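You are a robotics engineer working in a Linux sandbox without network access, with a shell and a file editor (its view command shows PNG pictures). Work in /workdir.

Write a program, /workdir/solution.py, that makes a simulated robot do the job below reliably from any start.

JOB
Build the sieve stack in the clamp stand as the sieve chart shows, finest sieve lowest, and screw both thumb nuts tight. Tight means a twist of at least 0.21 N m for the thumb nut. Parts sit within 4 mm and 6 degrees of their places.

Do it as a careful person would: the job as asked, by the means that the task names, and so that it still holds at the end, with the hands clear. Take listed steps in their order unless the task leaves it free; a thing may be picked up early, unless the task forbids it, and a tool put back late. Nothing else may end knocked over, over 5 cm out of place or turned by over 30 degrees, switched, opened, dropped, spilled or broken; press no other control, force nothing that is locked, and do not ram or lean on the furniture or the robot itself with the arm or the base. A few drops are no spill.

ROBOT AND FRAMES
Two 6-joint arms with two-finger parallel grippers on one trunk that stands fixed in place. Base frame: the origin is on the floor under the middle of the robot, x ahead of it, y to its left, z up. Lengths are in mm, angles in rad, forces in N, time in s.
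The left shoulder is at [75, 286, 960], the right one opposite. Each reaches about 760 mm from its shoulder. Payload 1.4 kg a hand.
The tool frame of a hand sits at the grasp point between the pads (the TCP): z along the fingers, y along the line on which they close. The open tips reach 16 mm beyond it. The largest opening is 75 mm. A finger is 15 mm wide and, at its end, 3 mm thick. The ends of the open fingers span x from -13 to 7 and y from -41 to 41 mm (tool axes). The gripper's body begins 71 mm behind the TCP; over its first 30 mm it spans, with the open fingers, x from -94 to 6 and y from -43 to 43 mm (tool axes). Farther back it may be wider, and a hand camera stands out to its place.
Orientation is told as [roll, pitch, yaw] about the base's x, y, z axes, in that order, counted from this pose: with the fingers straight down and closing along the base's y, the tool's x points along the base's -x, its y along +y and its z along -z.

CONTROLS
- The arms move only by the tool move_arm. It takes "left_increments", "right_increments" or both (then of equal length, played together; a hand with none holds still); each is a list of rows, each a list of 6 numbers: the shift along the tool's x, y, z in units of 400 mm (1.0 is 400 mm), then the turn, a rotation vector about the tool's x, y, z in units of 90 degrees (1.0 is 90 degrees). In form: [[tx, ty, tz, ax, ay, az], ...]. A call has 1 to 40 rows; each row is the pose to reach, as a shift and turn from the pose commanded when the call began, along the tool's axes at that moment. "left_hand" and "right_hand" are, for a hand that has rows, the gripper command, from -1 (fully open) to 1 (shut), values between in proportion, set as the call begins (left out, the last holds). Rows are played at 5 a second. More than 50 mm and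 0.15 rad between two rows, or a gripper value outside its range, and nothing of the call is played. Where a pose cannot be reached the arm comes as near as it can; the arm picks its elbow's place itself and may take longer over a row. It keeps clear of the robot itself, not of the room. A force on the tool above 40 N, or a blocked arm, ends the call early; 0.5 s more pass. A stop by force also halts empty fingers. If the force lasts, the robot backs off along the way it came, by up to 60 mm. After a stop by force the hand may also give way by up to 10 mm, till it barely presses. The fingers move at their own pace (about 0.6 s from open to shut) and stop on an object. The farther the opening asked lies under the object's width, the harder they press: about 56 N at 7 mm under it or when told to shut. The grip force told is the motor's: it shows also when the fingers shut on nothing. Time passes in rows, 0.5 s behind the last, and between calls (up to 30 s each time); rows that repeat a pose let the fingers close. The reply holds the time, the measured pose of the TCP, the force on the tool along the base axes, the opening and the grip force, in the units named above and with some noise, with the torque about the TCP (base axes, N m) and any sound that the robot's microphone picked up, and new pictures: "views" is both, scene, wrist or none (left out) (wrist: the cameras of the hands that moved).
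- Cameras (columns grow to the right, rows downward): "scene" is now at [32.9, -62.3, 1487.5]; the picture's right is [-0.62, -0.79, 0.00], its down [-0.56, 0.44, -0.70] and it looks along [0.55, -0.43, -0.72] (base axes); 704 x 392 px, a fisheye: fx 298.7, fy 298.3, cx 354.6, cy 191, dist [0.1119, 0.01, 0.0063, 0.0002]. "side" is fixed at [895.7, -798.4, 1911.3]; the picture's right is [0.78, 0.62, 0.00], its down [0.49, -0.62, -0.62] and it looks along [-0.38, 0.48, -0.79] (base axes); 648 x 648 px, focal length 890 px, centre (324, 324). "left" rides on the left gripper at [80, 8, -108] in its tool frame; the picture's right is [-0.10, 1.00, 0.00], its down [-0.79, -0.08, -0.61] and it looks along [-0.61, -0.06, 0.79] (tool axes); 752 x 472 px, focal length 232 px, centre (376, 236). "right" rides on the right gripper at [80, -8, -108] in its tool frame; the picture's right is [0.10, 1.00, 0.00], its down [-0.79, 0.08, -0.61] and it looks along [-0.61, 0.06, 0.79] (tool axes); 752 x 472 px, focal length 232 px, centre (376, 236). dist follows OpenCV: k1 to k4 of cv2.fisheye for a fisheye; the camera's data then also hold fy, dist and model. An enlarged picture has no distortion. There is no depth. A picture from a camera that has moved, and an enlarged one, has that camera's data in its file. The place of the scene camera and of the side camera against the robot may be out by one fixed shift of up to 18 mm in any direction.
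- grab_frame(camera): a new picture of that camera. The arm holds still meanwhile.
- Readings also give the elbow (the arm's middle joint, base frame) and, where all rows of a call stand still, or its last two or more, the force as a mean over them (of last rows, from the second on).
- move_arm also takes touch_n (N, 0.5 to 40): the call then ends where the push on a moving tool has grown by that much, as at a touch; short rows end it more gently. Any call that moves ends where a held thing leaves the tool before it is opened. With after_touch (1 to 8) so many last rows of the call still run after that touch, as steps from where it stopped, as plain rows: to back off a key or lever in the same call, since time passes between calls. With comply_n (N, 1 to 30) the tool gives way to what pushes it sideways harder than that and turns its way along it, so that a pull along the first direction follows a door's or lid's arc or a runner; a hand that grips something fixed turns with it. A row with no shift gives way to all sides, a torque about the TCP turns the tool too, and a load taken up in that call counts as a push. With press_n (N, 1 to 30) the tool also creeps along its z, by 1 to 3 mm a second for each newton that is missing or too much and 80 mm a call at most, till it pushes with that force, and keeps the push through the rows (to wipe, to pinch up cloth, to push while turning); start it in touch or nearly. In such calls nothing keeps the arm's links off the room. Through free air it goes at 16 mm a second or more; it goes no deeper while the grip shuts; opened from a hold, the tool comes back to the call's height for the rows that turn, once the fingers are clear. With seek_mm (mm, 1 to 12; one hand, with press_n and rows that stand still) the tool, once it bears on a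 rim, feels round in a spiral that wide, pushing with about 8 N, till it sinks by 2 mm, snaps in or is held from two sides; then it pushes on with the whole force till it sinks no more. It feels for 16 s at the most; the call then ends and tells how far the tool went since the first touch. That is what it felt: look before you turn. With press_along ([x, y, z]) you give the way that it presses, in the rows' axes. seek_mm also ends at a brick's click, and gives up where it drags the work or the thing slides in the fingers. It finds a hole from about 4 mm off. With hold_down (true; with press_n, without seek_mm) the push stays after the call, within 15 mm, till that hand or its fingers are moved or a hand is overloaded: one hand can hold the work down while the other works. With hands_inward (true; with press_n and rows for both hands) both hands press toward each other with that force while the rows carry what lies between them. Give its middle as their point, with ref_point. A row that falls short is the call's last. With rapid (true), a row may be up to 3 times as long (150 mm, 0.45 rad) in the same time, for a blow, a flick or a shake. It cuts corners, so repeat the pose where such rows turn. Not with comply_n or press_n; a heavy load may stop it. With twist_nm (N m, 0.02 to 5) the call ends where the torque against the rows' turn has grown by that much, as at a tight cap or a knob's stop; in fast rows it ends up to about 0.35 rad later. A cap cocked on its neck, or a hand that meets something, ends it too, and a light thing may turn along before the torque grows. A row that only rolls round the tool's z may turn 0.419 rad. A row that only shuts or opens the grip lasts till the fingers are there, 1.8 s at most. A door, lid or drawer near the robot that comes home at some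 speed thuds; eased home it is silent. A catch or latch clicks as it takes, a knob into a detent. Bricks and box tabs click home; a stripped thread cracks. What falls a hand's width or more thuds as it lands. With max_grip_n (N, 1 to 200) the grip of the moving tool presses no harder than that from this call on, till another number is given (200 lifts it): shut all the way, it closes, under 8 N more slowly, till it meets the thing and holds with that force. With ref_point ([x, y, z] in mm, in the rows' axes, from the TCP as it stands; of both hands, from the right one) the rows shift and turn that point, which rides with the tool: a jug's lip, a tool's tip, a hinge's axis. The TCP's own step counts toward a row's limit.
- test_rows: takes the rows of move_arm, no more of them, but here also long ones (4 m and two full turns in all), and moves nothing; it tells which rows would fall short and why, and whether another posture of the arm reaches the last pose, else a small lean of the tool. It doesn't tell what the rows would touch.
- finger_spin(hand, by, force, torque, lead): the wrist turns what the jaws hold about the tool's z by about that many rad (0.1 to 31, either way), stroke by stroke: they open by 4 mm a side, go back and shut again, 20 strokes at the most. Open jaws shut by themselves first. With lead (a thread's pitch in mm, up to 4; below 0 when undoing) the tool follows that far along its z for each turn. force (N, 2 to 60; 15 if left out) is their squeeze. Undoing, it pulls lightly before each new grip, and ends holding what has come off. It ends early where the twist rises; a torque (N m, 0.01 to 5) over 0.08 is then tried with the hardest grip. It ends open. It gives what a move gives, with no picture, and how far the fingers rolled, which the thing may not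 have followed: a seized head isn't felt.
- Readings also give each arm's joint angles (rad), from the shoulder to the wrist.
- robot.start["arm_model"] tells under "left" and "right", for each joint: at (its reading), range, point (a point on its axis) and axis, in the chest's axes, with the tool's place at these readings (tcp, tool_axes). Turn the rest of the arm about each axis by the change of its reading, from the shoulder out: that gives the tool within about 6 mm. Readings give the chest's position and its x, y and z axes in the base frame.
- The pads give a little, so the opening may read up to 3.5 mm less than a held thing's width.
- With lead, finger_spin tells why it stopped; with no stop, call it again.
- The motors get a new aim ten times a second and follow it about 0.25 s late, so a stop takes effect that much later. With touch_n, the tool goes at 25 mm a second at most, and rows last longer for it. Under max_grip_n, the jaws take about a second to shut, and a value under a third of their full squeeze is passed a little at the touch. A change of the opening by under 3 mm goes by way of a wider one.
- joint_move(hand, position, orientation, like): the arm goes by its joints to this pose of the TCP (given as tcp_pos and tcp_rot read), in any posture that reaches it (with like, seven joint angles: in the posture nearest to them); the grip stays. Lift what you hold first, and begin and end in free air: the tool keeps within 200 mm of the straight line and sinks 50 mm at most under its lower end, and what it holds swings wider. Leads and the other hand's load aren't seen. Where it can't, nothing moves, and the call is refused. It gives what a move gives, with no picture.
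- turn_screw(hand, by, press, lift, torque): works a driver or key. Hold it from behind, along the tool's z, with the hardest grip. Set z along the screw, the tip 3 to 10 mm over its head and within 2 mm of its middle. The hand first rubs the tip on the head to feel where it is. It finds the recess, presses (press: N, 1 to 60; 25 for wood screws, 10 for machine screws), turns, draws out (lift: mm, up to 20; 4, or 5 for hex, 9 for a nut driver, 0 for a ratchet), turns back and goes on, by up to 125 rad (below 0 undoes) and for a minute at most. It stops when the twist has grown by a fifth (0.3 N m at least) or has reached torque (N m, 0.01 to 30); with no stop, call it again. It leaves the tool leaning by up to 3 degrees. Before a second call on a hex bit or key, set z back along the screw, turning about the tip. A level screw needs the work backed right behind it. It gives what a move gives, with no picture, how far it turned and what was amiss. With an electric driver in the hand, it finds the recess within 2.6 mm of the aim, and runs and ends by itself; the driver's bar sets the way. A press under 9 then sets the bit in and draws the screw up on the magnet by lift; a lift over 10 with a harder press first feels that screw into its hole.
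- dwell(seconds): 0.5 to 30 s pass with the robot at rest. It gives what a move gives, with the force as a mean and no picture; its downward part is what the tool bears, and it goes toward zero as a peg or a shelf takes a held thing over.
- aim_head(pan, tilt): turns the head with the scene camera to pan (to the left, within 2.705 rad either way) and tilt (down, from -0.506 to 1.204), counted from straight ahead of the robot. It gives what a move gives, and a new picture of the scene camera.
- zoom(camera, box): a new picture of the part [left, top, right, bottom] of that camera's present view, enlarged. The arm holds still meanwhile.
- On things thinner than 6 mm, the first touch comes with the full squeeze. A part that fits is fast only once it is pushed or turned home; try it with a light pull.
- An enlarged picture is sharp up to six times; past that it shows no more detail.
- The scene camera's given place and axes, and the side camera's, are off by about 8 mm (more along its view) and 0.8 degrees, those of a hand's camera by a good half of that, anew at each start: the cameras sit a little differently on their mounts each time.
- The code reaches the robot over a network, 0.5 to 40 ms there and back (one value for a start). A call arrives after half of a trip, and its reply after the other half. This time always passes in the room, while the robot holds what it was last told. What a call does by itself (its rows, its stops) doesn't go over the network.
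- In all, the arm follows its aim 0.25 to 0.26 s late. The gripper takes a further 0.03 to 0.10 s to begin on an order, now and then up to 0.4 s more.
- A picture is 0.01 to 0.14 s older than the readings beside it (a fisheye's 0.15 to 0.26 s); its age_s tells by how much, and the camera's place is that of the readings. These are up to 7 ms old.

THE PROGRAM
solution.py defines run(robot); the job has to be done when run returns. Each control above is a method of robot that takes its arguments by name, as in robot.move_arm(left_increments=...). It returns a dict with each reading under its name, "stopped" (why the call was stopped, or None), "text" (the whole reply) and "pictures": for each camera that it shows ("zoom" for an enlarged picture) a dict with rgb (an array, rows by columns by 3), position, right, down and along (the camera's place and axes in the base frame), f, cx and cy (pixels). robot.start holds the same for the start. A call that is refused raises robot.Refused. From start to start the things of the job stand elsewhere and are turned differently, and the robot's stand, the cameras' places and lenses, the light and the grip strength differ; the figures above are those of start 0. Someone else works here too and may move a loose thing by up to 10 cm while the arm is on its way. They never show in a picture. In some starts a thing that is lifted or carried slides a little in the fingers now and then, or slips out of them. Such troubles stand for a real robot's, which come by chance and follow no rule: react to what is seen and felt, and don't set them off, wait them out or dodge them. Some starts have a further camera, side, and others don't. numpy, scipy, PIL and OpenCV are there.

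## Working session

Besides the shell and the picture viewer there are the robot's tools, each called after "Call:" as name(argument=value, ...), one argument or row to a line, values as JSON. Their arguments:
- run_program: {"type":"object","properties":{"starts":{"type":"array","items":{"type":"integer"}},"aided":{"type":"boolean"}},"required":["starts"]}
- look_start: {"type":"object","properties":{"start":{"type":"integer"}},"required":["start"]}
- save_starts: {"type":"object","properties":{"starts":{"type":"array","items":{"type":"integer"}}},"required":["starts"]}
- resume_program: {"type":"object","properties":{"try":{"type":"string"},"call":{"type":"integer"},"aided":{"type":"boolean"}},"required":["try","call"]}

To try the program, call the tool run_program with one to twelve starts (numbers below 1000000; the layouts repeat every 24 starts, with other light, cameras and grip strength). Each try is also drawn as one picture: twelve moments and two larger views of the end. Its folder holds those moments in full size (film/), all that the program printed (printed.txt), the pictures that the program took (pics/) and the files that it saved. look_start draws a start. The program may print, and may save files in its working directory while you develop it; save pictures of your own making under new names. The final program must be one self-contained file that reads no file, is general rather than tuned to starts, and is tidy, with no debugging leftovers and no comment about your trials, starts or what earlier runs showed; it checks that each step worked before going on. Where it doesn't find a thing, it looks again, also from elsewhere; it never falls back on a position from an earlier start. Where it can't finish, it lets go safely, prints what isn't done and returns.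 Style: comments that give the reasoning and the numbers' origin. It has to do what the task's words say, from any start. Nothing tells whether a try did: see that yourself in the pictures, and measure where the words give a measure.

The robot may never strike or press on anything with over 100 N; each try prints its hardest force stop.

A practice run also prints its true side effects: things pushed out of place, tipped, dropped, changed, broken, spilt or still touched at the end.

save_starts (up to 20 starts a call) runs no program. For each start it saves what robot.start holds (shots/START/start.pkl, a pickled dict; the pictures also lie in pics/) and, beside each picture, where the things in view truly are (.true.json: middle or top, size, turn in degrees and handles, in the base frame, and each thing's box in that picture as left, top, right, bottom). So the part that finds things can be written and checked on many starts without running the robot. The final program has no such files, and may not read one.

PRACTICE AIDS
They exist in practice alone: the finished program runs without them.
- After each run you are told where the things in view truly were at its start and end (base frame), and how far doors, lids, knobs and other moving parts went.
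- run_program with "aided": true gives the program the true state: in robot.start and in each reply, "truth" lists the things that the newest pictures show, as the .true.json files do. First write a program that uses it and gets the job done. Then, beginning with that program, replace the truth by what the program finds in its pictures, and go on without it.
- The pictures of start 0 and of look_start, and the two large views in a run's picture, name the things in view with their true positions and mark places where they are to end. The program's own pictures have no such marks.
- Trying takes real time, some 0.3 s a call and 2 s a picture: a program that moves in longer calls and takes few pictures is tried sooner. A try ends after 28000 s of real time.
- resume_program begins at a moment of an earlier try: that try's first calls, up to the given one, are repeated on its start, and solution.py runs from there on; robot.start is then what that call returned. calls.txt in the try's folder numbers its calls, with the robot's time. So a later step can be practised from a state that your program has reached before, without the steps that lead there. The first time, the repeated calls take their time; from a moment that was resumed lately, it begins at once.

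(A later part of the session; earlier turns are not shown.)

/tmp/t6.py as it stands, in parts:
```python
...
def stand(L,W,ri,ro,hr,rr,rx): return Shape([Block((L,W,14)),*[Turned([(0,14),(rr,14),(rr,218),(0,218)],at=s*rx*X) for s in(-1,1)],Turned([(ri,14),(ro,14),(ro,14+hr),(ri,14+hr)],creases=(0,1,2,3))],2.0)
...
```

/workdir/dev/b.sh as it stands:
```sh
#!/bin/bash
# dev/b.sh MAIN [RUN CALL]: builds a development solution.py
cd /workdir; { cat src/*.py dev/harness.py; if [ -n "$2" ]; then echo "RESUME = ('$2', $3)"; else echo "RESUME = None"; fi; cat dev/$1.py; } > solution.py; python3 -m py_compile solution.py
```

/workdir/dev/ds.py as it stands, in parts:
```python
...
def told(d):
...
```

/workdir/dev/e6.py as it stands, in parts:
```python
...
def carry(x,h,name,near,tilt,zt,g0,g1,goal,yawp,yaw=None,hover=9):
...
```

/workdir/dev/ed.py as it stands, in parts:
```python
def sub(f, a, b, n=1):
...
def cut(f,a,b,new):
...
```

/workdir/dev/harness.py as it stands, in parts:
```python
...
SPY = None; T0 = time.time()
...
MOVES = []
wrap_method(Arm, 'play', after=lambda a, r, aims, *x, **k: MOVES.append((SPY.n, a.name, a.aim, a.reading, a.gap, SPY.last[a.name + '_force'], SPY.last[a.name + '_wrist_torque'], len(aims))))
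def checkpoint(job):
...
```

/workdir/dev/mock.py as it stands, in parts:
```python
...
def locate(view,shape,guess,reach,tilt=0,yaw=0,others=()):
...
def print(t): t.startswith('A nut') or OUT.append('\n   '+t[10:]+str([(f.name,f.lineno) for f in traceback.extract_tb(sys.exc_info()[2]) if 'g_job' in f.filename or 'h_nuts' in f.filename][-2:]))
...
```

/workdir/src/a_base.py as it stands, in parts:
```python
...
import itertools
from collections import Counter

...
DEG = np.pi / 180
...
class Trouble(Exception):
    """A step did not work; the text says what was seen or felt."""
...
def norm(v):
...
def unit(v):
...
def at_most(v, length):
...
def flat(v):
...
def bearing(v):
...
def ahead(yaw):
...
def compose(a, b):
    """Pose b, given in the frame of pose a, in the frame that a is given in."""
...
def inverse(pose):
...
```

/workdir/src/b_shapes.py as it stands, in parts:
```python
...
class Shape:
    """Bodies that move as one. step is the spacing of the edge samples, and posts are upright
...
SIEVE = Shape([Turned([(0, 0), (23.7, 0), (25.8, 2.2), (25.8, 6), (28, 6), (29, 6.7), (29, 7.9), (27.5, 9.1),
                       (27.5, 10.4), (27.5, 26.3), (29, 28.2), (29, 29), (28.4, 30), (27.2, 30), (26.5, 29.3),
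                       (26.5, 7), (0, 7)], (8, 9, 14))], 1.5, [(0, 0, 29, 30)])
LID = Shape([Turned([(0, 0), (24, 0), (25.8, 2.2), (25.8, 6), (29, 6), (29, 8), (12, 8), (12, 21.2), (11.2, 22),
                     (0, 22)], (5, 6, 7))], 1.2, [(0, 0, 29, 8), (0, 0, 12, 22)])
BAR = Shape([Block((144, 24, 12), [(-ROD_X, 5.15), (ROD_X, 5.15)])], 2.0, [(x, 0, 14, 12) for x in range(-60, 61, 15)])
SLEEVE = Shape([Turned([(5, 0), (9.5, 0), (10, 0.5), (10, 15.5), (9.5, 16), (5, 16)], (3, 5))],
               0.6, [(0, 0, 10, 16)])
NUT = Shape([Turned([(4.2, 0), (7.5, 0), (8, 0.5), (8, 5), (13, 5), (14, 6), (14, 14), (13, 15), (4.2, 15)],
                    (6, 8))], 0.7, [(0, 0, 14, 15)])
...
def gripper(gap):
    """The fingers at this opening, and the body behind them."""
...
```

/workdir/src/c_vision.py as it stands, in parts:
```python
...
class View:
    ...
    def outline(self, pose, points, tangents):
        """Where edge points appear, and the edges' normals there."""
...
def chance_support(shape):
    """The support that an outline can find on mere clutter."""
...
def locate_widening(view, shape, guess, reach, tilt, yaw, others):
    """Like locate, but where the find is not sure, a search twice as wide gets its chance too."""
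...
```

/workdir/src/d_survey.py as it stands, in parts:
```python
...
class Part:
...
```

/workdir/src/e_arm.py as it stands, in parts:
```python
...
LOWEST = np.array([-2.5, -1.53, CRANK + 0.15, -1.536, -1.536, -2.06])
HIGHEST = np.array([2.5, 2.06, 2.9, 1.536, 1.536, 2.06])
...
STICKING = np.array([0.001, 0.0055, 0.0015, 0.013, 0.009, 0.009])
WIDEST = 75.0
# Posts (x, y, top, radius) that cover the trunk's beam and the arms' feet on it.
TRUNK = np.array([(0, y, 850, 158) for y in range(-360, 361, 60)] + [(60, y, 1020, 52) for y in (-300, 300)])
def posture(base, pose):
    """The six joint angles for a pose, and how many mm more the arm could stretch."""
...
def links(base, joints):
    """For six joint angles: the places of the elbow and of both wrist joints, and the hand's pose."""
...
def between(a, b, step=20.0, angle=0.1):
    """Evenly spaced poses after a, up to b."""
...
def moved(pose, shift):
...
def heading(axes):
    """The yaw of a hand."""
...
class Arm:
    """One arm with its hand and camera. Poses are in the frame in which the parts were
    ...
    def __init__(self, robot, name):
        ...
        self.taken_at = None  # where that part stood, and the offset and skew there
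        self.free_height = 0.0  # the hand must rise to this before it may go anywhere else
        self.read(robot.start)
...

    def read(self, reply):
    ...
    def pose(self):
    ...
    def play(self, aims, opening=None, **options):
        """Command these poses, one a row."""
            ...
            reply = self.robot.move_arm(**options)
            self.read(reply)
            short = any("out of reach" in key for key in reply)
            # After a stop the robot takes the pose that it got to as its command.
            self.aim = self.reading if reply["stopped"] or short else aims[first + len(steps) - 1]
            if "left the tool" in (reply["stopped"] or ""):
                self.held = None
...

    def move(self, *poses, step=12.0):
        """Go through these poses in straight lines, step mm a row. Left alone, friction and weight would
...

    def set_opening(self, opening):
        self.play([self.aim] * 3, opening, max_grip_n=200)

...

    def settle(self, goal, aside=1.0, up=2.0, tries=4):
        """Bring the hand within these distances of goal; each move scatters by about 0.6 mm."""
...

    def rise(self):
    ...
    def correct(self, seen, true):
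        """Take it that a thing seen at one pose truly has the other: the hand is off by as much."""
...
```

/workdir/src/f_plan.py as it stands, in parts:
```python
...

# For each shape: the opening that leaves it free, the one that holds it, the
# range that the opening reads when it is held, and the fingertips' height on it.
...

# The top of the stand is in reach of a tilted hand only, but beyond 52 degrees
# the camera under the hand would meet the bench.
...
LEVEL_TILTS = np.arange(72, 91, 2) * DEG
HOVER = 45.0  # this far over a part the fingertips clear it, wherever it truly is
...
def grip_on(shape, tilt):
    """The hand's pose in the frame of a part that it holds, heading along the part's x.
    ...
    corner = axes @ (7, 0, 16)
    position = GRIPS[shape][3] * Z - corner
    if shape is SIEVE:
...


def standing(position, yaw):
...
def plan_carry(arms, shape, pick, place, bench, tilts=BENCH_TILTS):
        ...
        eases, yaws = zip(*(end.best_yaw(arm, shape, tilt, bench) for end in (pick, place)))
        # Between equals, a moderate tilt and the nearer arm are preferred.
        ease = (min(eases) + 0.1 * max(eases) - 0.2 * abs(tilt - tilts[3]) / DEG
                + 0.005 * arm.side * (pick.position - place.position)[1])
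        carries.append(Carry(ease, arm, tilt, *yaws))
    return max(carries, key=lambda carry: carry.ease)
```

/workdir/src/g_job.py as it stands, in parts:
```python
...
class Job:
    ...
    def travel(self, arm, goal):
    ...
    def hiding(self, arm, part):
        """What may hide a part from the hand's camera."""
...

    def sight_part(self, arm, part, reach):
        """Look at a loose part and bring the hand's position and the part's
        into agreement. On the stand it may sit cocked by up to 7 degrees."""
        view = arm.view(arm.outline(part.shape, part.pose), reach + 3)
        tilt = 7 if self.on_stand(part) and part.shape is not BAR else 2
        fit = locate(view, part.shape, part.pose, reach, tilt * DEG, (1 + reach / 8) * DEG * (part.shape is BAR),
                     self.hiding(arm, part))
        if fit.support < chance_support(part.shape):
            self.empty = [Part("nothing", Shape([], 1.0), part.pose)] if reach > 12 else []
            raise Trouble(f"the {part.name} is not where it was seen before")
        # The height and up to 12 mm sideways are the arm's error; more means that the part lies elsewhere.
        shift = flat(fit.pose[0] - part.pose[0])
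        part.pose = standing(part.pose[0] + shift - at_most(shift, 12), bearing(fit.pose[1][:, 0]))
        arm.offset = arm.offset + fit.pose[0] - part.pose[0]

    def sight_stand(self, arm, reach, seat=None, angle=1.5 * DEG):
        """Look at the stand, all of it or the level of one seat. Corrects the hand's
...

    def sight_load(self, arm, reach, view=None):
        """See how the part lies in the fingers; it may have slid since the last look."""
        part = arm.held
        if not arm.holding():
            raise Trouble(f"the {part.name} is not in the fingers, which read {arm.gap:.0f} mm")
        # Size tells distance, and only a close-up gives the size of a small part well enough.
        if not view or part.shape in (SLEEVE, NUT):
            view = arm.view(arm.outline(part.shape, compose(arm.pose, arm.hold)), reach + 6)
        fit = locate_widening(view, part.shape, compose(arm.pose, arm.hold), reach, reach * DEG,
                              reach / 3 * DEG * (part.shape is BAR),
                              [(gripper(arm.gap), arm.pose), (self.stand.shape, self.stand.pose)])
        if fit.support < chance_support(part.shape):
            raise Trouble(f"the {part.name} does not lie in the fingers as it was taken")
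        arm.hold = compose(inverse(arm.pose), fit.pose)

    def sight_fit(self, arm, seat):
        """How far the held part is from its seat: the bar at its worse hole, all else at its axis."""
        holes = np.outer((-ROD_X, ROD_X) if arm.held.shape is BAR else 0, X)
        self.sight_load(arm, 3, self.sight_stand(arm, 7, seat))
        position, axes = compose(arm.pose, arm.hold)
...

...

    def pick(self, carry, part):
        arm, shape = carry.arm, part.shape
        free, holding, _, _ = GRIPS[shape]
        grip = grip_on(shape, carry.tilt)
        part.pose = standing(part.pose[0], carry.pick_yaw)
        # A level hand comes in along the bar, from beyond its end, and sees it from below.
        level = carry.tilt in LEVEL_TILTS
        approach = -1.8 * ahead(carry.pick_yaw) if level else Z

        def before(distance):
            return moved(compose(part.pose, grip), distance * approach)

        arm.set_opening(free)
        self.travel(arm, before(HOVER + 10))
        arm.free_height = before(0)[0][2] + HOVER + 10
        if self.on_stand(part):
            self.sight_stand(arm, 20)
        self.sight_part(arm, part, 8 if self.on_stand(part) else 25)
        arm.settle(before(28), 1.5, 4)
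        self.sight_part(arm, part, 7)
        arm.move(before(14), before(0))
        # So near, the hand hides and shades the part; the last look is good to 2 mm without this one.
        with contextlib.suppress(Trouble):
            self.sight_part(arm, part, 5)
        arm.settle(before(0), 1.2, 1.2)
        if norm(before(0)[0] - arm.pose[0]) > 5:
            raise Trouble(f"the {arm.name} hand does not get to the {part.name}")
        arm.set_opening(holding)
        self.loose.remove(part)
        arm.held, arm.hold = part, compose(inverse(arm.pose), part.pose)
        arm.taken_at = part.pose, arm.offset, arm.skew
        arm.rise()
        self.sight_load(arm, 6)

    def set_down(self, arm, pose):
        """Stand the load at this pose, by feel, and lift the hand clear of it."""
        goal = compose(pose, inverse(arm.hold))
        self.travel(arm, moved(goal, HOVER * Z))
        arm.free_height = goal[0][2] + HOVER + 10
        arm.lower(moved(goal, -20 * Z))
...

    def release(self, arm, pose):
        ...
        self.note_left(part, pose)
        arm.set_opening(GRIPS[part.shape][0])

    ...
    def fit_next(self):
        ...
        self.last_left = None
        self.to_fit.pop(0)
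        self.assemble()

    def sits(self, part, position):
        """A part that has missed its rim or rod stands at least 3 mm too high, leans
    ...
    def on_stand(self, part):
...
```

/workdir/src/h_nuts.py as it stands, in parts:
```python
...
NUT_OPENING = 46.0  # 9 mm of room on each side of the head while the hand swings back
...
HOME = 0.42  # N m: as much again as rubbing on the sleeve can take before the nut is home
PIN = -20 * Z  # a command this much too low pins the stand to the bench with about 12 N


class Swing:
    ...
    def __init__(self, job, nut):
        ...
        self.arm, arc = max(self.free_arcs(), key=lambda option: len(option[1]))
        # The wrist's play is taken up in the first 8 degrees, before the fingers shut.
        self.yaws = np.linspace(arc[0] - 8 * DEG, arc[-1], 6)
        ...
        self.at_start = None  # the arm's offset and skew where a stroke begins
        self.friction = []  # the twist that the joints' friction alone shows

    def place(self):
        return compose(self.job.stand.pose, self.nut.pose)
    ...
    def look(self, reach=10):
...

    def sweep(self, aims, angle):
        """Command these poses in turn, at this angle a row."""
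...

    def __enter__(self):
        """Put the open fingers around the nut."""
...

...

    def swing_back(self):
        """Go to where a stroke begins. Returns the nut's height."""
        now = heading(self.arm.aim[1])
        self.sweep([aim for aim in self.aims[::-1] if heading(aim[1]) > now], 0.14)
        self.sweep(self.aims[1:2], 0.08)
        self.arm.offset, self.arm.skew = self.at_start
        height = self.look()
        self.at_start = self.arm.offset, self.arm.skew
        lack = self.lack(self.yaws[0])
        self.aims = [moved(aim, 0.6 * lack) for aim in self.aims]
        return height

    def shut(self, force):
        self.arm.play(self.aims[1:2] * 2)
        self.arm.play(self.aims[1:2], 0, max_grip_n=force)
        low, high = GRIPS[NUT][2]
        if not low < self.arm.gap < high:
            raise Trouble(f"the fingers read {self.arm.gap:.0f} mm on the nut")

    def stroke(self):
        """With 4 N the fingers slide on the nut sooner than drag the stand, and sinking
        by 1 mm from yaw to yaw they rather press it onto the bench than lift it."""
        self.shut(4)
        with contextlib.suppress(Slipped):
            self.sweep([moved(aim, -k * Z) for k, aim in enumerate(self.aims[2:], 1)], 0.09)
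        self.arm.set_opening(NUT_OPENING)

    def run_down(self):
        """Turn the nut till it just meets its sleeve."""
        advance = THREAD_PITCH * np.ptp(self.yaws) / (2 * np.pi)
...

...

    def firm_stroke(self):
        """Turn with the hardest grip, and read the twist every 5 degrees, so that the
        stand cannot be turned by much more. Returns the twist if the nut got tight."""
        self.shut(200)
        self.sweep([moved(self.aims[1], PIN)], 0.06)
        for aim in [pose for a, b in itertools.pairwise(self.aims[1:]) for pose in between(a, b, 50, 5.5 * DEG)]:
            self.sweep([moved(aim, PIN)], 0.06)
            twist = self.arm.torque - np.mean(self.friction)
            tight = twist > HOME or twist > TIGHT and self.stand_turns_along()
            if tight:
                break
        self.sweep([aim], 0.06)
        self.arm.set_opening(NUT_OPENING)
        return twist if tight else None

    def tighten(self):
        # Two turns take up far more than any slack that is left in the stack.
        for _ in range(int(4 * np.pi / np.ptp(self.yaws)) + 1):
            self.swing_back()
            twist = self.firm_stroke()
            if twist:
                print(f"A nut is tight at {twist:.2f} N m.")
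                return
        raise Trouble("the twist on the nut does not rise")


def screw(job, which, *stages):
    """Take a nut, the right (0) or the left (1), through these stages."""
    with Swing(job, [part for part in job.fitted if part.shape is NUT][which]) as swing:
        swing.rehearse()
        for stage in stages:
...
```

```bash
cd /workdir && cat dev/ed.py && cat > /tmp/e1.py <<'E'
exec(open('/workdir/dev/ed.py').read())
sub('e_arm','''WIDEST = 75.0
''','''STIFFNESS = np.array([400, 400, 400, 13, 13, 8.5])  # N m a rad, from how the joints yield under a known force
WIDEST = 75.0
''')
sub('e_arm','''            self.read(reply)
            short = any("out of reach" in key for key in reply)
            # After a stop the robot takes the pose that it got to as its command.
            self.aim = self.reading if reply["stopped"] or short else aims[first + len(steps) - 1]
''','''            # After a stop the robot takes the pose that it got to as its command, and swings back to it.
            cut_short = reply["stopped"] or any("out of reach" in key for key in reply)
            self.read(self.robot.dwell(seconds=1) if cut_short else reply)
            self.aim = self.reading if cut_short else aims[first + len(steps) - 1]
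''')
cut('e_arm','''    def set_opening(self, opening):''','''    def settle(''','''    def pressing(self, aim, force):
        """The command that makes a hand which is held at aim press straight down with this force."""
        joints = posture(self.base, aim)[0]
        levers = np.array([(links(self.base, joints + 1e-3 * one)[1][0] - aim[0])[2] for one in np.eye(6)])
        return links(self.base, np.clip(joints - force * levers / STIFFNESS, LOWEST, HIGHEST))[1]

    def set_opening(self, opening, force=200):
        self.play([self.aim], opening, max_grip_n=force)

    def holding(self):
        """Whether something still keeps the fingers from the opening that they were told."""
        if self.held and abs(self.gap - GRIPS[self.held.shape].holding) < 2.5:
            self.held = None
        return self.held is not None

''')
cut('f_plan','''# For each shape: the opening that leaves it free''','''# The top of the stand is''','''# For each shape: the opening that leaves it free, the one that holds it, and the
# fingertips' height on it. A sieve is held from inside by spreading the fingers:
# around it they would not pass between the rods.
Grip = namedtuple("Grip", "free holding height")
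GRIPS = {SIEVE: Grip(15, 42, 8.5), LID: Grip(48, 0, 10.5), BAR: Grip(48, 0, 2.5),
         SLEEVE: Grip(44, 0, 3.5), NUT: Grip(50, 0, 3.5)}

''')
sub('f_plan','GRIPS[shape][3]','GRIPS[shape].height')
sub('a_base','import Counter','import Counter, namedtuple')
sub('f_plan','''        # Between equals, a moderate tilt and the nearer arm are preferred.
        ease = (min(eases) + 0.1 * max(eases) - 0.2 * abs(tilt - tilts[3]) / DEG
                + 0.005 * arm.side * (pick.position - place.position)[1])
''','''        # Between equals, a moderate tilt, the nearer arm and a way that has not yet failed are preferred.
        ease = (min(eases) + 0.1 * max(eases) - 0.2 * abs(tilt - tilts[3]) / DEG
                + 0.005 * arm.side * (pick.position - place.position)[1]
                - 1.5 * sum(abs(tilt - tried) < 3 * DEG for tried in arm.tilts_tried))
''')
sub('e_arm','''        self.free_height = 0.0  #''','''        self.tilts_tried = []  # on the part that is to be fitted next
        self.free_height = 0.0  #''')
cut('g_job','''    def sight_part(''','''    def sight_stand(''','''    def sight_part(self, arm, part, reach):
        """Look at a loose part and bring the hand's pose and the part's into agreement. On the bench it
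        stands level, so any lean is the hand's; on the stand it may sit cocked by up to 7 degrees."""
        view = arm.view(arm.outline(part.shape, part.pose), reach + 3)
        cocked = self.on_stand(part) and part.shape is not BAR
        fit = locate(view, part.shape, part.pose, reach, (7 if cocked else 2.5) * DEG,
                     (1 + reach / 8) * DEG * (part.shape is BAR), self.hiding(arm, part))
        if fit.support < chance_support(part.shape):
            self.empty = [Part("nothing", Shape([], 1.0), part.pose)] if reach > 12 else []
            raise Trouble(f"the {part.name} is not where it was seen before")
        # The height and up to 12 mm sideways are the arm's error; more means that the part lies elsewhere.
        shift = flat(fit.pose[0] - part.pose[0])
        part.pose = standing(part.pose[0] + shift - at_most(shift, 12), bearing(fit.pose[1][:, 0]))
        arm.correct((fit.pose[0], part.pose[1]) if self.on_stand(part) else fit.pose, part.pose)

''')
cut('g_job','''    def sight_load(''','''    def sight_fit(''','''    def sight_load(self, arm, reach, view=None):
        """See how the part lies in the fingers; it may have slid since the last look."""
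        part, guess = arm.held, compose(arm.pose, arm.hold)
        if not arm.holding():
            raise Trouble(f"the {part.name} is not in the fingers, which read {arm.gap:.0f} mm")
        # Size tells distance, and only a close-up gives the size of a small part well enough.
        if not view or part.shape in (SLEEVE, NUT):
            view = arm.view(arm.outline(part.shape, guess), reach + 6)
        fit = locate_widening(view, part.shape, guess, reach, reach * DEG, reach / 3 * DEG * (part.shape is BAR),
                              [(gripper(arm.gap), arm.pose), (self.stand.shape, self.stand.pose)])
        if fit.support < chance_support(part.shape):
            raise Trouble(f"the {part.name} does not lie in the fingers as it was taken")
        if part.shape is SLEEVE:
            # Black between black fingers, it hardly shows its size. Its middle keeps the distance that it had.
            seen, known = (pose[0] + 8 * pose[1][:, 2] - view.eye for pose in (fit.pose, guess))
            fit.pose = moved(fit.pose, norm(known) * unit(seen) - seen)
        arm.hold = compose(inverse(arm.pose), fit.pose)

''')
cut('g_job','''    def pick(''','''    def set_down(''','''    def pick(self, carry, part):
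        arm, grip = carry.arm, GRIPS[part.shape]
        arm.tilts_tried.append(carry.tilt)
        part.pose = standing(part.pose[0], carry.pick_yaw)
        # A level hand comes in along the bar, from beyond its end, and sees it from below.
        approach = -1.8 * ahead(carry.pick_yaw) if carry.tilt in LEVEL_TILTS else Z

        def before(distance):
            return moved(compose(part.pose, grip_on(part.shape, carry.tilt)), distance * approach)

        def glance():
            # So near, the hand may hide and shade the part; the look before is then good to 2 mm.
            with contextlib.suppress(Trouble):
                self.sight_part(arm, part, 5)

        arm.set_opening(grip.free)
        self.travel(arm, before(HOVER + 10))
        arm.free_height = before(0)[0][2] + HOVER + 10
        if self.on_stand(part):
            self.sight_stand(arm, 20)
        self.sight_part(arm, part, 8 if self.on_stand(part) else 25)
        arm.settle(before(28), 1.5, 4)
        self.sight_part(arm, part, 7)
        arm.move(before(14), before(0))
        glance()
        arm.settle(before(0), 1.2, 1.2)
        if norm(before(0)[0] - arm.pose[0]) > 5:
            raise Trouble(f"the {arm.name} hand does not get to the {part.name}")
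        glance()
        self.loose.remove(part)
        arm.held, arm.hold = part, compose(inverse(arm.pose), part.pose)
        arm.taken_at = part.pose, arm.offset, arm.skew
        # A soft first touch lets the part right itself between the pads without a jolt.
        arm.set_opening(grip.holding, 10)
        arm.set_opening(grip.holding)
        arm.rise()
        self.sight_load(arm, 6)

''')
sub('g_job','GRIPS[part.shape][0]','GRIPS[part.shape].free')
sub('g_job','''        self.to_fit.pop(0)
''','''        self.to_fit.pop(0)
        for arm in self.arms:
            arm.tilts_tried.clear()
''')
sub('h_nuts','''PIN = -20 * Z  # a command this much too low pins the stand to the bench with about 12 N
''','''PIN = 8.0  # N: pressed onto the bench like this, the stand bears 0.5 N m instead of 0.3
''')
sub('h_nuts','''        # The wrist's play is taken''','''        if len(arc) < 8:
            raise Trouble("no hand has room to swing about the nut")
        # The wrist's play is taken''')
sub('h_nuts','''friction alone shows
''','''friction alone shows
        self.twist = 0.0  # the highest that the nut has been given
''')
cut('h_nuts','''    def sweep(''','''    def __enter__''','''    def sweep(self, aims):
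        self.arm.play(aims + aims[-1:])

''')
cut('h_nuts','''    def swing_back(''','''    def run_down(''','''    def swing_back(self):
        """Go to where a stroke begins. Returns the nut's height."""
        arm = self.arm
        for _ in range(4):
            self.sweep([aim for aim in self.aims[::-1] if heading(aim[1]) > heading(arm.aim[1])] + self.aims[:2])
            arm.offset, arm.skew = self.at_start
            height = self.look()
            self.at_start = arm.offset, arm.skew
            # Of the first 2 mm, half is the arm's scatter. More means that the stand has moved.
            lack = self.lack(self.yaws[0])
            self.aims = [moved(aim, lack - at_most(lack, 2) / 2) for aim in self.aims]
            if norm(flat(lack)) < 2.5:
                return height
        raise Trouble("the fingers do not come to rest around the nut")

    def shut(self, force):
        self.arm.set_opening(0, force)
        if not 23 < self.arm.gap < 30:
            raise Trouble(f"the fingers read {self.arm.gap:.0f} mm on a head of 28 mm")

    def stroke(self):
        """With 5 N the fingers slide on the nut sooner than drag the stand, and sinking
        by 1 mm from yaw to yaw they rather press it onto the bench than lift it."""
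        self.shut(5)
        with contextlib.suppress(Slipped):
            self.sweep([moved(aim, -k * Z) for k, aim in enumerate(self.aims[2:], 1)])
        self.arm.set_opening(NUT_OPENING)

''')
cut('h_nuts','''    def firm_stroke(''','''def screw(''','''    def firm_stroke(self):
        """Turn with a hard grip, and read the twist every 8 degrees, so that the stand
        cannot be turned by much more. Returns whether the nut has come to a stop."""
        arm = self.arm
        self.shut(55)
        aims = [pose for a, b in itertools.pairwise(self.aims[1:]) for pose in between(a, b, 50, 8.3 * DEG)]
        try:
            for aim in self.aims[1:2] + aims:
                self.sweep([arm.pressing(aim, PIN)])
                twist = arm.torque - np.mean(self.friction)
                self.twist = max(self.twist, twist)
                if twist > HOME or twist > TIGHT and self.stand_turns_along():
                    return True
            return False
        finally:
            self.sweep([aim])
            arm.set_opening(NUT_OPENING)

    def tighten(self):
        # Two turns take up far more than any slack in the stack; by then the fingers only slide.
        for _ in range(int(4 * np.pi / np.ptp(self.yaws)) + 1):
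            self.swing_back()
            if self.firm_stroke():
                break
        if self.twist < TIGHT:
            raise Trouble(f"the twist on the nut rises to {self.twist:.2f} N m only")
        print(f"A nut is tight at {self.twist:.2f} N m.")


''')
E
python3 /tmp/e1.py && cat dev/mock.py dev/mk.sh
```

```text
def sub(f, a, b, n=1):
    f='/workdir/'+(f if '/' in f else f'src/{f}.py'); s=open(f).read(); assert s.count(a)>=1, (f,a); assert n==0 or s.count(a)==n, (f,a,s.count(a)); open(f,'w').write(s.replace(a,b))
def cut(f,a,b,new):
    f='/workdir/'+(f if '/' in f else f'src/{f}.py'); s=open(f).read(); i=s.index(a); j=s.index(b,i) if b else len(s); open(f,'w').write(s[:i]+new+s[j:])
# dry run of the whole program on the 24 layouts: joint model + perfect vision. usage: mock.py seed layouts...
exec(open('/workdir/dev/v.py').read())
sys.path.insert(0,'/workdir/dev'); from lay import layout
import traceback
D=np.array([1,5.5,1.5,13,9,9])*1e-3
class Robot:
    class Refused(Exception): pass
    def __init__(s,n,rng):
        s.start=pickle.load(open(f'/workdir/shots/{n}/start.pkl','rb')); s.rng=rng; s.n=0; s.t=0; s.worst={}
        s.aim={h:reading(s.start,h) for h in('left','right')}; s.pose=dict(s.aim); s.gap=dict(left=75,right=75)
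        s.base=dict(left=ARM_BASE,right=ARM_BASE*(1,-1,1)); s.q={h:posture(s.base[h],s.aim[h])[0] for h in s.aim}
        s.shift=rng.normal(0,9,3)
        s.err={h:(rng.normal(0,4,3)-s.shift,turn(rng.normal(0,1,3)*(3,1.5,3.5)*DEG)) for h in s.aim}
    def true(s,h,p=None): p=p or s.pose[h]; return p[0]-s.err[h][0],s.err[h][1]@p[1]
    def move_arm(s,**k):
        h='left' if 'left_increments' in k else 'right'; a0=s.aim[h]; s.n+=1; arm=JOB.arms[h=='right']; out={}
        for r in k[h+'_increments']:
            a=compose(a0,(np.array(r[:3])*400,turn(np.array(r[3:])*90*DEG)))
            assert norm(a[0]-s.aim[h][0])<50 and norm(turn_vector(a[1]@s.aim[h][1].T))<.15
            s.aim[h]=a; s.t+=.2
            c=posture(s.base[h],(a[0]+s.rng.normal(0,.55,3),a[1]))[0]; s.q[h]=np.clip(s.q[h],c-D,c+D); s.pose[h]=links(s.base[h],s.q[h])[1]
            if JOB.stand and STEP[0][:3] not in('run','scr'):
                P=JOB.posts(); t=s.true(h)
                P=P[norm(P[:,:3]-t[0])>42] if STEP[0][-3:]!='bar' else posts_of([Part('',STAND,JOB.stand.pose)])
                c=arm.clearances([t],s.gap[h],P,JOB.bench)[0]
                if c<s.worst.get(STEP[0],(0,))[0]: s.worst[STEP[0]]=(round(c),(t[0]-JOB.stand.pose[0]).round(),(arm.offset-s.err[h][0]).round(),[f.name for f in traceback.extract_stack()[-7:-3] if f.name not in('settle','g','fit_next')][-2:])
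        s.t+=.5
        if h+'_hand' in k:
            o=(1-k[h+'_hand'])/2*75; nm=STEP[0].split()[-1]
            s.gap[h]=35 if abs(o-42)<.1 else o if o>1 else dict(lid=23,bar=23,sleeve=19).get(nm,27)
        e=Rotation.from_matrix(s.pose[h][1]@FINGERS_DOWN).as_euler('xyz')
        return {h+'_tcp_pos':s.pose[h][0].round(1),h+'_tcp_rot':e.round(3),h+'_finger_gap':s.gap[h],h+'_wrist_torque':[0,0,.5*(s.gap[h]==27)],'stopped':None}
STEP=['']; CUR=[None]
class V: pass
def _view(arm,points,margin):
    CUR[0]=arm; R.n+=1; R.t+=.8
    c=compose(arm.mount,inverse(arm.pose)); p=c[0]+points@c[1].T
    if arm.camera.shows(arm.camera.pixels(p)).sum()<min(15,len(p)): raise Trouble('looks past')
    return V()
Arm.view=_view
def locate(view,shape,guess,reach,tilt=0,yaw=0,others=()):
    a=CUR[0]
    if shape is FINGERTIPS or a.held and shape is a.held.shape: return Fit(guess,1)
    if shape is NUT and reach==2.5: return Fit(moved(guess,-min(1,guess[0][2]-JOB.stand.pose[0][2]-NUT_SEAT)*Z),1)
    p=compose(compose(a.pose,inverse(R.true(a.name))),guess); return Fit((p[0],turn(turn_vector(p[1]))),1,0*shape.places)
Job.head_tiles=lambda j,pan:None
def bench_height(t): return 775+R.shift[2]
def find_parts(tiles,bench,names,known):
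    if names==['stand']: return [Part('stand',STAND,standing(S+R.shift,np.pi/2))]
    return [p for p in PARTS if p.name in names and (p in JOB.loose or not JOB.at_stand)]
_pick=Job.pick
def g(j,c,p): OUT.append(f"{p.name[:3].strip()}:{c.arm.name[0]}{c.tilt/DEG:.0f}/{c.pick_yaw/DEG:.0f}/{c.place_yaw/DEG:.0f}:{c.ease:.0f}" if c.ease<8 or VERB else f"{c.arm.name[0]}{c.tilt/DEG:.0f}"); _pick(j,c,p)
Job.pick=g
_reh=Swing.rehearse
def reh(s): OUT.append(f'{s.arm.name[0]}~{np.ptp(s.yaws)/DEG:.0f}'); _reh(s)
Swing.rehearse=reh
_print=print
TRIES=int(os.environ.get('T',1))
def print(t): t.startswith('A nut') or OUT.append('\n   '+t[10:]+str([(f.name,f.lineno) for f in traceback.extract_tb(sys.exc_info()[2]) if 'g_job' in f.filename or 'h_nuts' in f.filename][-2:]))
VERB=os.environ.get('V')
names=list(BANDS)+['lid','bar','sleeve','sleeve','nut','nut']
for n in list(map(int,sys.argv[2:])) or range(24):
    R=Robot(n,np.random.default_rng(n+100*int(sys.argv[1]))); L=layout(n); st=[t for t in L if t['name']=='clamp stand']
    S=np.array([*st[0]['centre'][:2],775.]) if st else np.array({7:(565,60,775.),11:(515,-40,775.),16:(515,-90,775.)}[n])
    T=[t for k in('pan','test sieve','sieve lid','clamp bar','sleeve','nut') for t in L if k in t['name']]
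    PARTS=[Part(k,SHAPES[k],moved(tpose(t),R.shift)) for k,t in zip(names,T)]; OUT=[]; JOB=Job(R); t0=time.time()
    for what,step in steps_of(JOB):
        STEP[0]=what
        if not attempt(JOB,what,step): break
    _print(n,S[:2],' '.join(OUT),f'| {R.n} calls {time.time()-t0:.0f}s',{k[8:]:v for k,v in R.worst.items()},flush=True)
#!/bin/bash
cd /workdir; python3 dev/mock.py $1 $(seq 0 11) > /tmp/a.txt 2>&1 & python3 dev/mock.py $1 $(seq 12 23) > /tmp/b.txt 2>&1; wait; cat /tmp/a.txt /tmp/b.txt | cut -c1-300
```

```bash
cd /workdir && export OMP_NUM_THREADS=1 OPENBLAS_NUM_THREADS=1 && python3 - <<'E'
exec(open('/workdir/dev/ed.py').read())
sub('g_job','''        arm.set_opening(grip.holding)
        arm.rise()''','''        arm.play([arm.aim], max_grip_n=200)
        arm.rise()''')
sub('dev/harness.py',"SPY.last[a.name + '_wrist_torque'], len(aims))","SPY.last[a.name + '_wrist_torque'], (len(aims), SPY.last[a.name + '_grasp_force']))")
E
python3 dev/mock.py 1 12 13 > /tmp/a.txt 2>&1 & python3 dev/mock.py 1 0 8 2>&1 | cut -c1-400; wait; cut -c1-400 /tmp/a.txt; dev/b.sh m0
```

```text
Traceback (most recent call last):
  File "/workdir/dev/mock.py", line 69, in <module>
    if not attempt(JOB,what,step): break
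           ~~~~~~~^^^^^^^^^^^^^^^
  File "/workdir/src/i_run.py", line 27, in attempt
    step()
    ~~~~^^
  File "/workdir/src/g_job.py", line 358, in fit_next
    self.pick(carry, part)
    ~~~~~~~~~^^^^^^^^^^^^^
  File "/workdir/dev/mock.py", line 52, in g
    def g(j,c,p): OUT.append(f"{p.name[:3].strip()}:{c.arm.name[0]}{c.tilt/DEG:.0f}/{c.pick_yaw/DEG:.0f}/{c.place_yaw/DEG:.0f}:{c.ease:.0f}" if c.ease<8 or VERB else f"{c.arm.name[0]}{c.tilt/DEG:.0f}"); _pick(j,c,p)
                                                                                                                                                                                                           ~~~~~^^^^^^^
  File "/workdir/src/g_job.py", line 258, in pick
    self.sight_load(arm, 6)
    ~~~~~~~~~~~~~~~^^^^^^^^
  File "/workdir/src/g_job.py", line 200, in sight_load
    seen, known = (pose[0] + 8 * pose[1][:, 2] - view.eye for pose in (fit.pose, guess))
    ^^^^^^^^^^^
  File "/workdir/src/g_job.py", line 200, in <genexpr>
    seen, known = (pose[0] + 8 * pose[1][:, 2] - view.eye for pose in (fit.pose, guess))
                                                 ^^^^^^^^
AttributeError: 'V' object has no attribute 'eye'
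Traceback (most recent call last):
  File "/workdir/dev/mock.py", line 69, in <module>
    if not attempt(JOB,what,step): break
           ~~~~~~~^^^^^^^^^^^^^^^
  File "/workdir/src/i_run.py", line 27, in attempt
    step()
    ~~~~^^
  File "/workdir/src/g_job.py", line 358, in fit_next
    self.pick(carry, part)
    ~~~~~~~~~^^^^^^^^^^^^^
  File "/workdir/dev/mock.py", line 52, in g
    def g(j,c,p): OUT.append(f"{p.name[:3].strip()}:{c.arm.name[0]}{c.tilt/DEG:.0f}/{c.pick_yaw/DEG:.0f}/{c.place_yaw/DEG:.0f}:{c.ease:.0f}" if c.ease<8 or VERB else f"{c.arm.name[0]}{c.tilt/DEG:.0f}"); _pick(j,c,p)
                                                                                                                                                                                                           ~~~~~^^^^^^^
  File "/workdir/src/g_job.py", line 258, in pick
    self.sight_load(arm, 6)
    ~~~~~~~~~~~~~~~^^^^^^^^
  File "/workdir/src/g_job.py", line 200, in sight_load
    seen, known = (pose[0] + 8 * pose[1][:, 2] - view.eye for pose in (fit.pose, guess))
    ^^^^^^^^^^^
  File "/workdir/src/g_job.py", line 200, in <genexpr>
    seen, known = (pose[0] + 8 * pose[1][:, 2] - view.eye for pose in (fit.pose, guess))
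                                                 ^^^^^^^^
AttributeError: 'V' object has no attribute 'eye'
```

```bash
cd /workdir && export OMP_NUM_THREADS=1 OPENBLAS_NUM_THREADS=1 && sed -i 's/^    return V()$/    v=V(); v.eye=arm.camera_pose()[0]; return v/' dev/mock.py
python3 dev/mock.py 1 12 13 > /tmp/a.txt 2>&1 & python3 dev/mock.py 1 0 8 2>&1 | cut -c1-400; wait; cut -c1-400 /tmp/a.txt; dev/b.sh m0
```

```text
0 [ 565. -140.] r38 r38 r38 r40 r38 r38 r38 r38 r40 l90 r38 r42 r38 r42 r~127 r~112 r~127 | 538 calls 26s {}
8 [515. -90.] l42 l42 r38 l46 r38 r38 r38 r38 r38 l78 r38 r40 r38 r40 r~127 l~112 r~127 | 550 calls 31s {}
12 [615.  10.] l44 l46 r50 l50 l52 r52 l52 lid:l52/-51/-24:5 bar:l52/-58/-30:4 bar:l88/-30/-90:-1 sle:r52/26/26:1 sle:l52/-19/-22:4 nut:r52/-1/26:2 r38 nut:l52/-21/-22:4 r~97 l~97 r~97 | 629 calls 74s {}
13 [465. -90.] l44 l44 r38 l38 r38 r38 l38 r38 l38 l78 r38 r38 r38 r38 r~127 l~117 r~127 | 537 calls 33s {}
```

Call:
run_program(
  starts=[84,61],
)

```text
start 84: the program ran to its end; ended at 996 s after 667 calls; force stops 0; side effects: sieve on the floor; picture: runs/037_start84/film.png
truly, at the start (base frame, mm): sieve pan middle [612.0, 142.0, 790.0], turned 13.0 degrees; test sieve middle [434.0, 155.0, 790.0], turned 7.0 degrees; test sieve middle [620.0, -215.0, 790.0], turned -90.0 degrees; test sieve middle [613.0, 230.0, 790.0], turned -71.0 degrees; test sieve middle [482.0, 56.0, 790.0], turned -77.0 degrees; test sieve middle [612.0, -139.0, 790.0], turned -95.0 degrees; test sieve middle [523.0, 216.0, 790.0], turned -6.0 degrees; sieve lid middle [489.0, -216.0, 786.0], turned -81.0 degrees; clamp bar middle [501.0, -71.0, 781.0], turned -58.0 degrees; spacer sleeve middle [416.0, -137.0, 783.0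], turned 138.0 degrees; spacer sleeve middle [540.0, 133.0, 783.0], turned -2.0 degrees; thumb nut middle [557.0, -237.0, 782.0], turned -125.0 degrees; thumb nut middle [542.0, -318.0, 782.0], turned -118.0 degrees
truly, at the end (base frame, mm): sieve pan middle [588.0, -9.0, 807.0], turned 7.0 degrees; test sieve middle [670.0, 76.0, 804.0], turned -79.0 degrees; test sieve middle [694.0, 80.0, 804.0], turned 99.0 degrees; test sieve middle [724.0, 145.0, 804.0], turned 101.0 degrees; test sieve middle [748.0, 146.0, 804.0], turned 99.0 degrees; test sieve middle [772.0, 147.0, 804.0], turned -90.0 degrees; test sieve middle [1582.0, 193.0, 15.0], turned -91.0 degrees; sieve lid middle [891.0, 45.0, 786.0], turned -166.0 degrees; clamp bar middle [651.0, 31.0, 803.0], turned -30.0 degrees; spacer sleeve middle [416.0, -137.0, 783.0], turned 138.0 degrees; spacer sleeve middle [540.0, 133.0, 783.0], turned -2.0 degrees; thumb nut middle [557.0, -237.0, 782.0], turned -125.0 degrees; thumb nut middle [542.0, -318.0, 782.0], turned -118.0 degrees
truly, parts that move: low spot switch turns from -18 (shut) to 18 (open) degrees: 18 at the start, 18 to 18 on the way, 18 at the end; high spot switch turns from -18 (shut) to 18 (open) degrees: 18 at the start, 18 to 18 on the way, 18 at the end; light bar switch turns from -18 (shut) to 18 (open) degrees: 18 at the start, 18 to 18 on the way, 18 at the end
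115 Could not fit the 0.25 mm sieve: the 0.25 mm sieve is not where it was seen before.
318 Could not fit the 2 mm sieve: the 2 mm sieve does not come to rest over its seat.
383 Could not fit the 2 mm sieve: the right arm falls short.
572 Could not fit the bar: the right hand's camera does not find the stand.
587 Could not fit the bar: the left hand's camera does not find the stand.
600 Could not fit the bar: the left hand's camera does not find the stand.
613 Could not fit the bar: the left hand's camera does not find the stand.
626 Could not fit the bar: the left hand's camera does not find the stand.
639 Could not fit the bar: the left hand's camera does not find the stand.
652 Could not fit the bar: the left hand's camera does not find the stand.
665 Could not fit the bar: the left hand's camera does not find the stand.
left 10
calls 667 t 996.1 wall 1633 {'move_arm': (402, 1095), 'aim_head': (11, 22), 'zoom': (254, 252)}

start 61: the program ran to its end; ended at 1598 s after 961 calls; force stops 0; side effects: none; picture: runs/037_start61/film.png
truly, at the start (base frame, mm): sieve pan middle [493.0, 47.0, 790.0], turned -96.0 degrees; test sieve middle [405.0, 48.0, 790.0], turned -87.0 degrees; test sieve middle [476.0, -316.0, 790.0], turned -86.0 degrees; test sieve middle [475.0, 136.0, 790.0], turned -98.0 degrees; test sieve middle [328.0, -40.0, 790.0], turned -101.0 degrees; test sieve middle [446.0, -221.0, 790.0], turned -79.0 degrees; test sieve middle [347.0, 140.0, 790.0], turned -92.0 degrees; sieve lid middle [409.0, -451.0, 786.0], turned 53.0 degrees; clamp bar middle [311.0, -196.0, 781.0], turned -94.0 degrees; spacer sleeve middle [370.0, -115.0, 783.0], turned 1.0 degrees; spacer sleeve middle [406.0, -358.0, 783.0], turned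 84.0 degrees; thumb nut middle [340.0, -332.0, 782.0], turned 86.0 degrees; thumb nut middle [317.0, -386.0, 782.0], turned -33.0 degrees; clamp stand middle [465.0, -90.0, 898.0], turned -90.0 degrees; sieve chart middle [593.0, -179.0, 803.0], turned -91.0 degrees
truly, at the end (base frame, mm): sieve pan middle [514.0, -77.0, 804.0], turned -81.0 degrees; test sieve middle [514.0, -77.0, 828.0], turned -78.0 degrees; test sieve middle [514.0, -78.0, 852.0], turned -97.0 degrees; test sieve middle [514.0, -78.0, 875.0], turned -111.0 degrees; test sieve middle [515.0, -78.0, 899.0], turned -155.0 degrees; test sieve middle [514.0, -77.0, 923.0], turned -102.0 degrees; test sieve middle [514.0, -77.0, 947.0], turned -101.0 degrees; sieve lid middle [514.0, -78.0, 967.0], turned 81.0 degrees; clamp bar middle [515.0, -75.0, 984.0], turned 67.0 degrees; spacer sleeve middle [537.0, -23.0, 998.0], turned -9.0 degrees; spacer sleeve middle [493.0, -130.0, 999.0], turned 91.0 degrees; thumb nut middle [537.0, -23.0, 1013.0], turned -102.0 degrees; thumb nut middle [493.0, -130.0, 1014.0], turned -9.0 degrees
truly, parts that move: low spot switch turns from -18 (shut) to 18 (open) degrees: 18 at the start, 18 to 18 on the way, 18 at the end; light bar switch turns from -18 (shut) to 18 (open) degrees: 18 at the start, 18 to 18 on the way, 18 at the end
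A nut is tight at 0.30 N m.
A nut is tight at 0.69 N m.
left 0
calls 961 t 1598.0 wall 3038 {'move_arm': (650, 2490), 'aim_head': (3, 7), 'zoom': (307, 276), 'dwell': (1, 4)}
```

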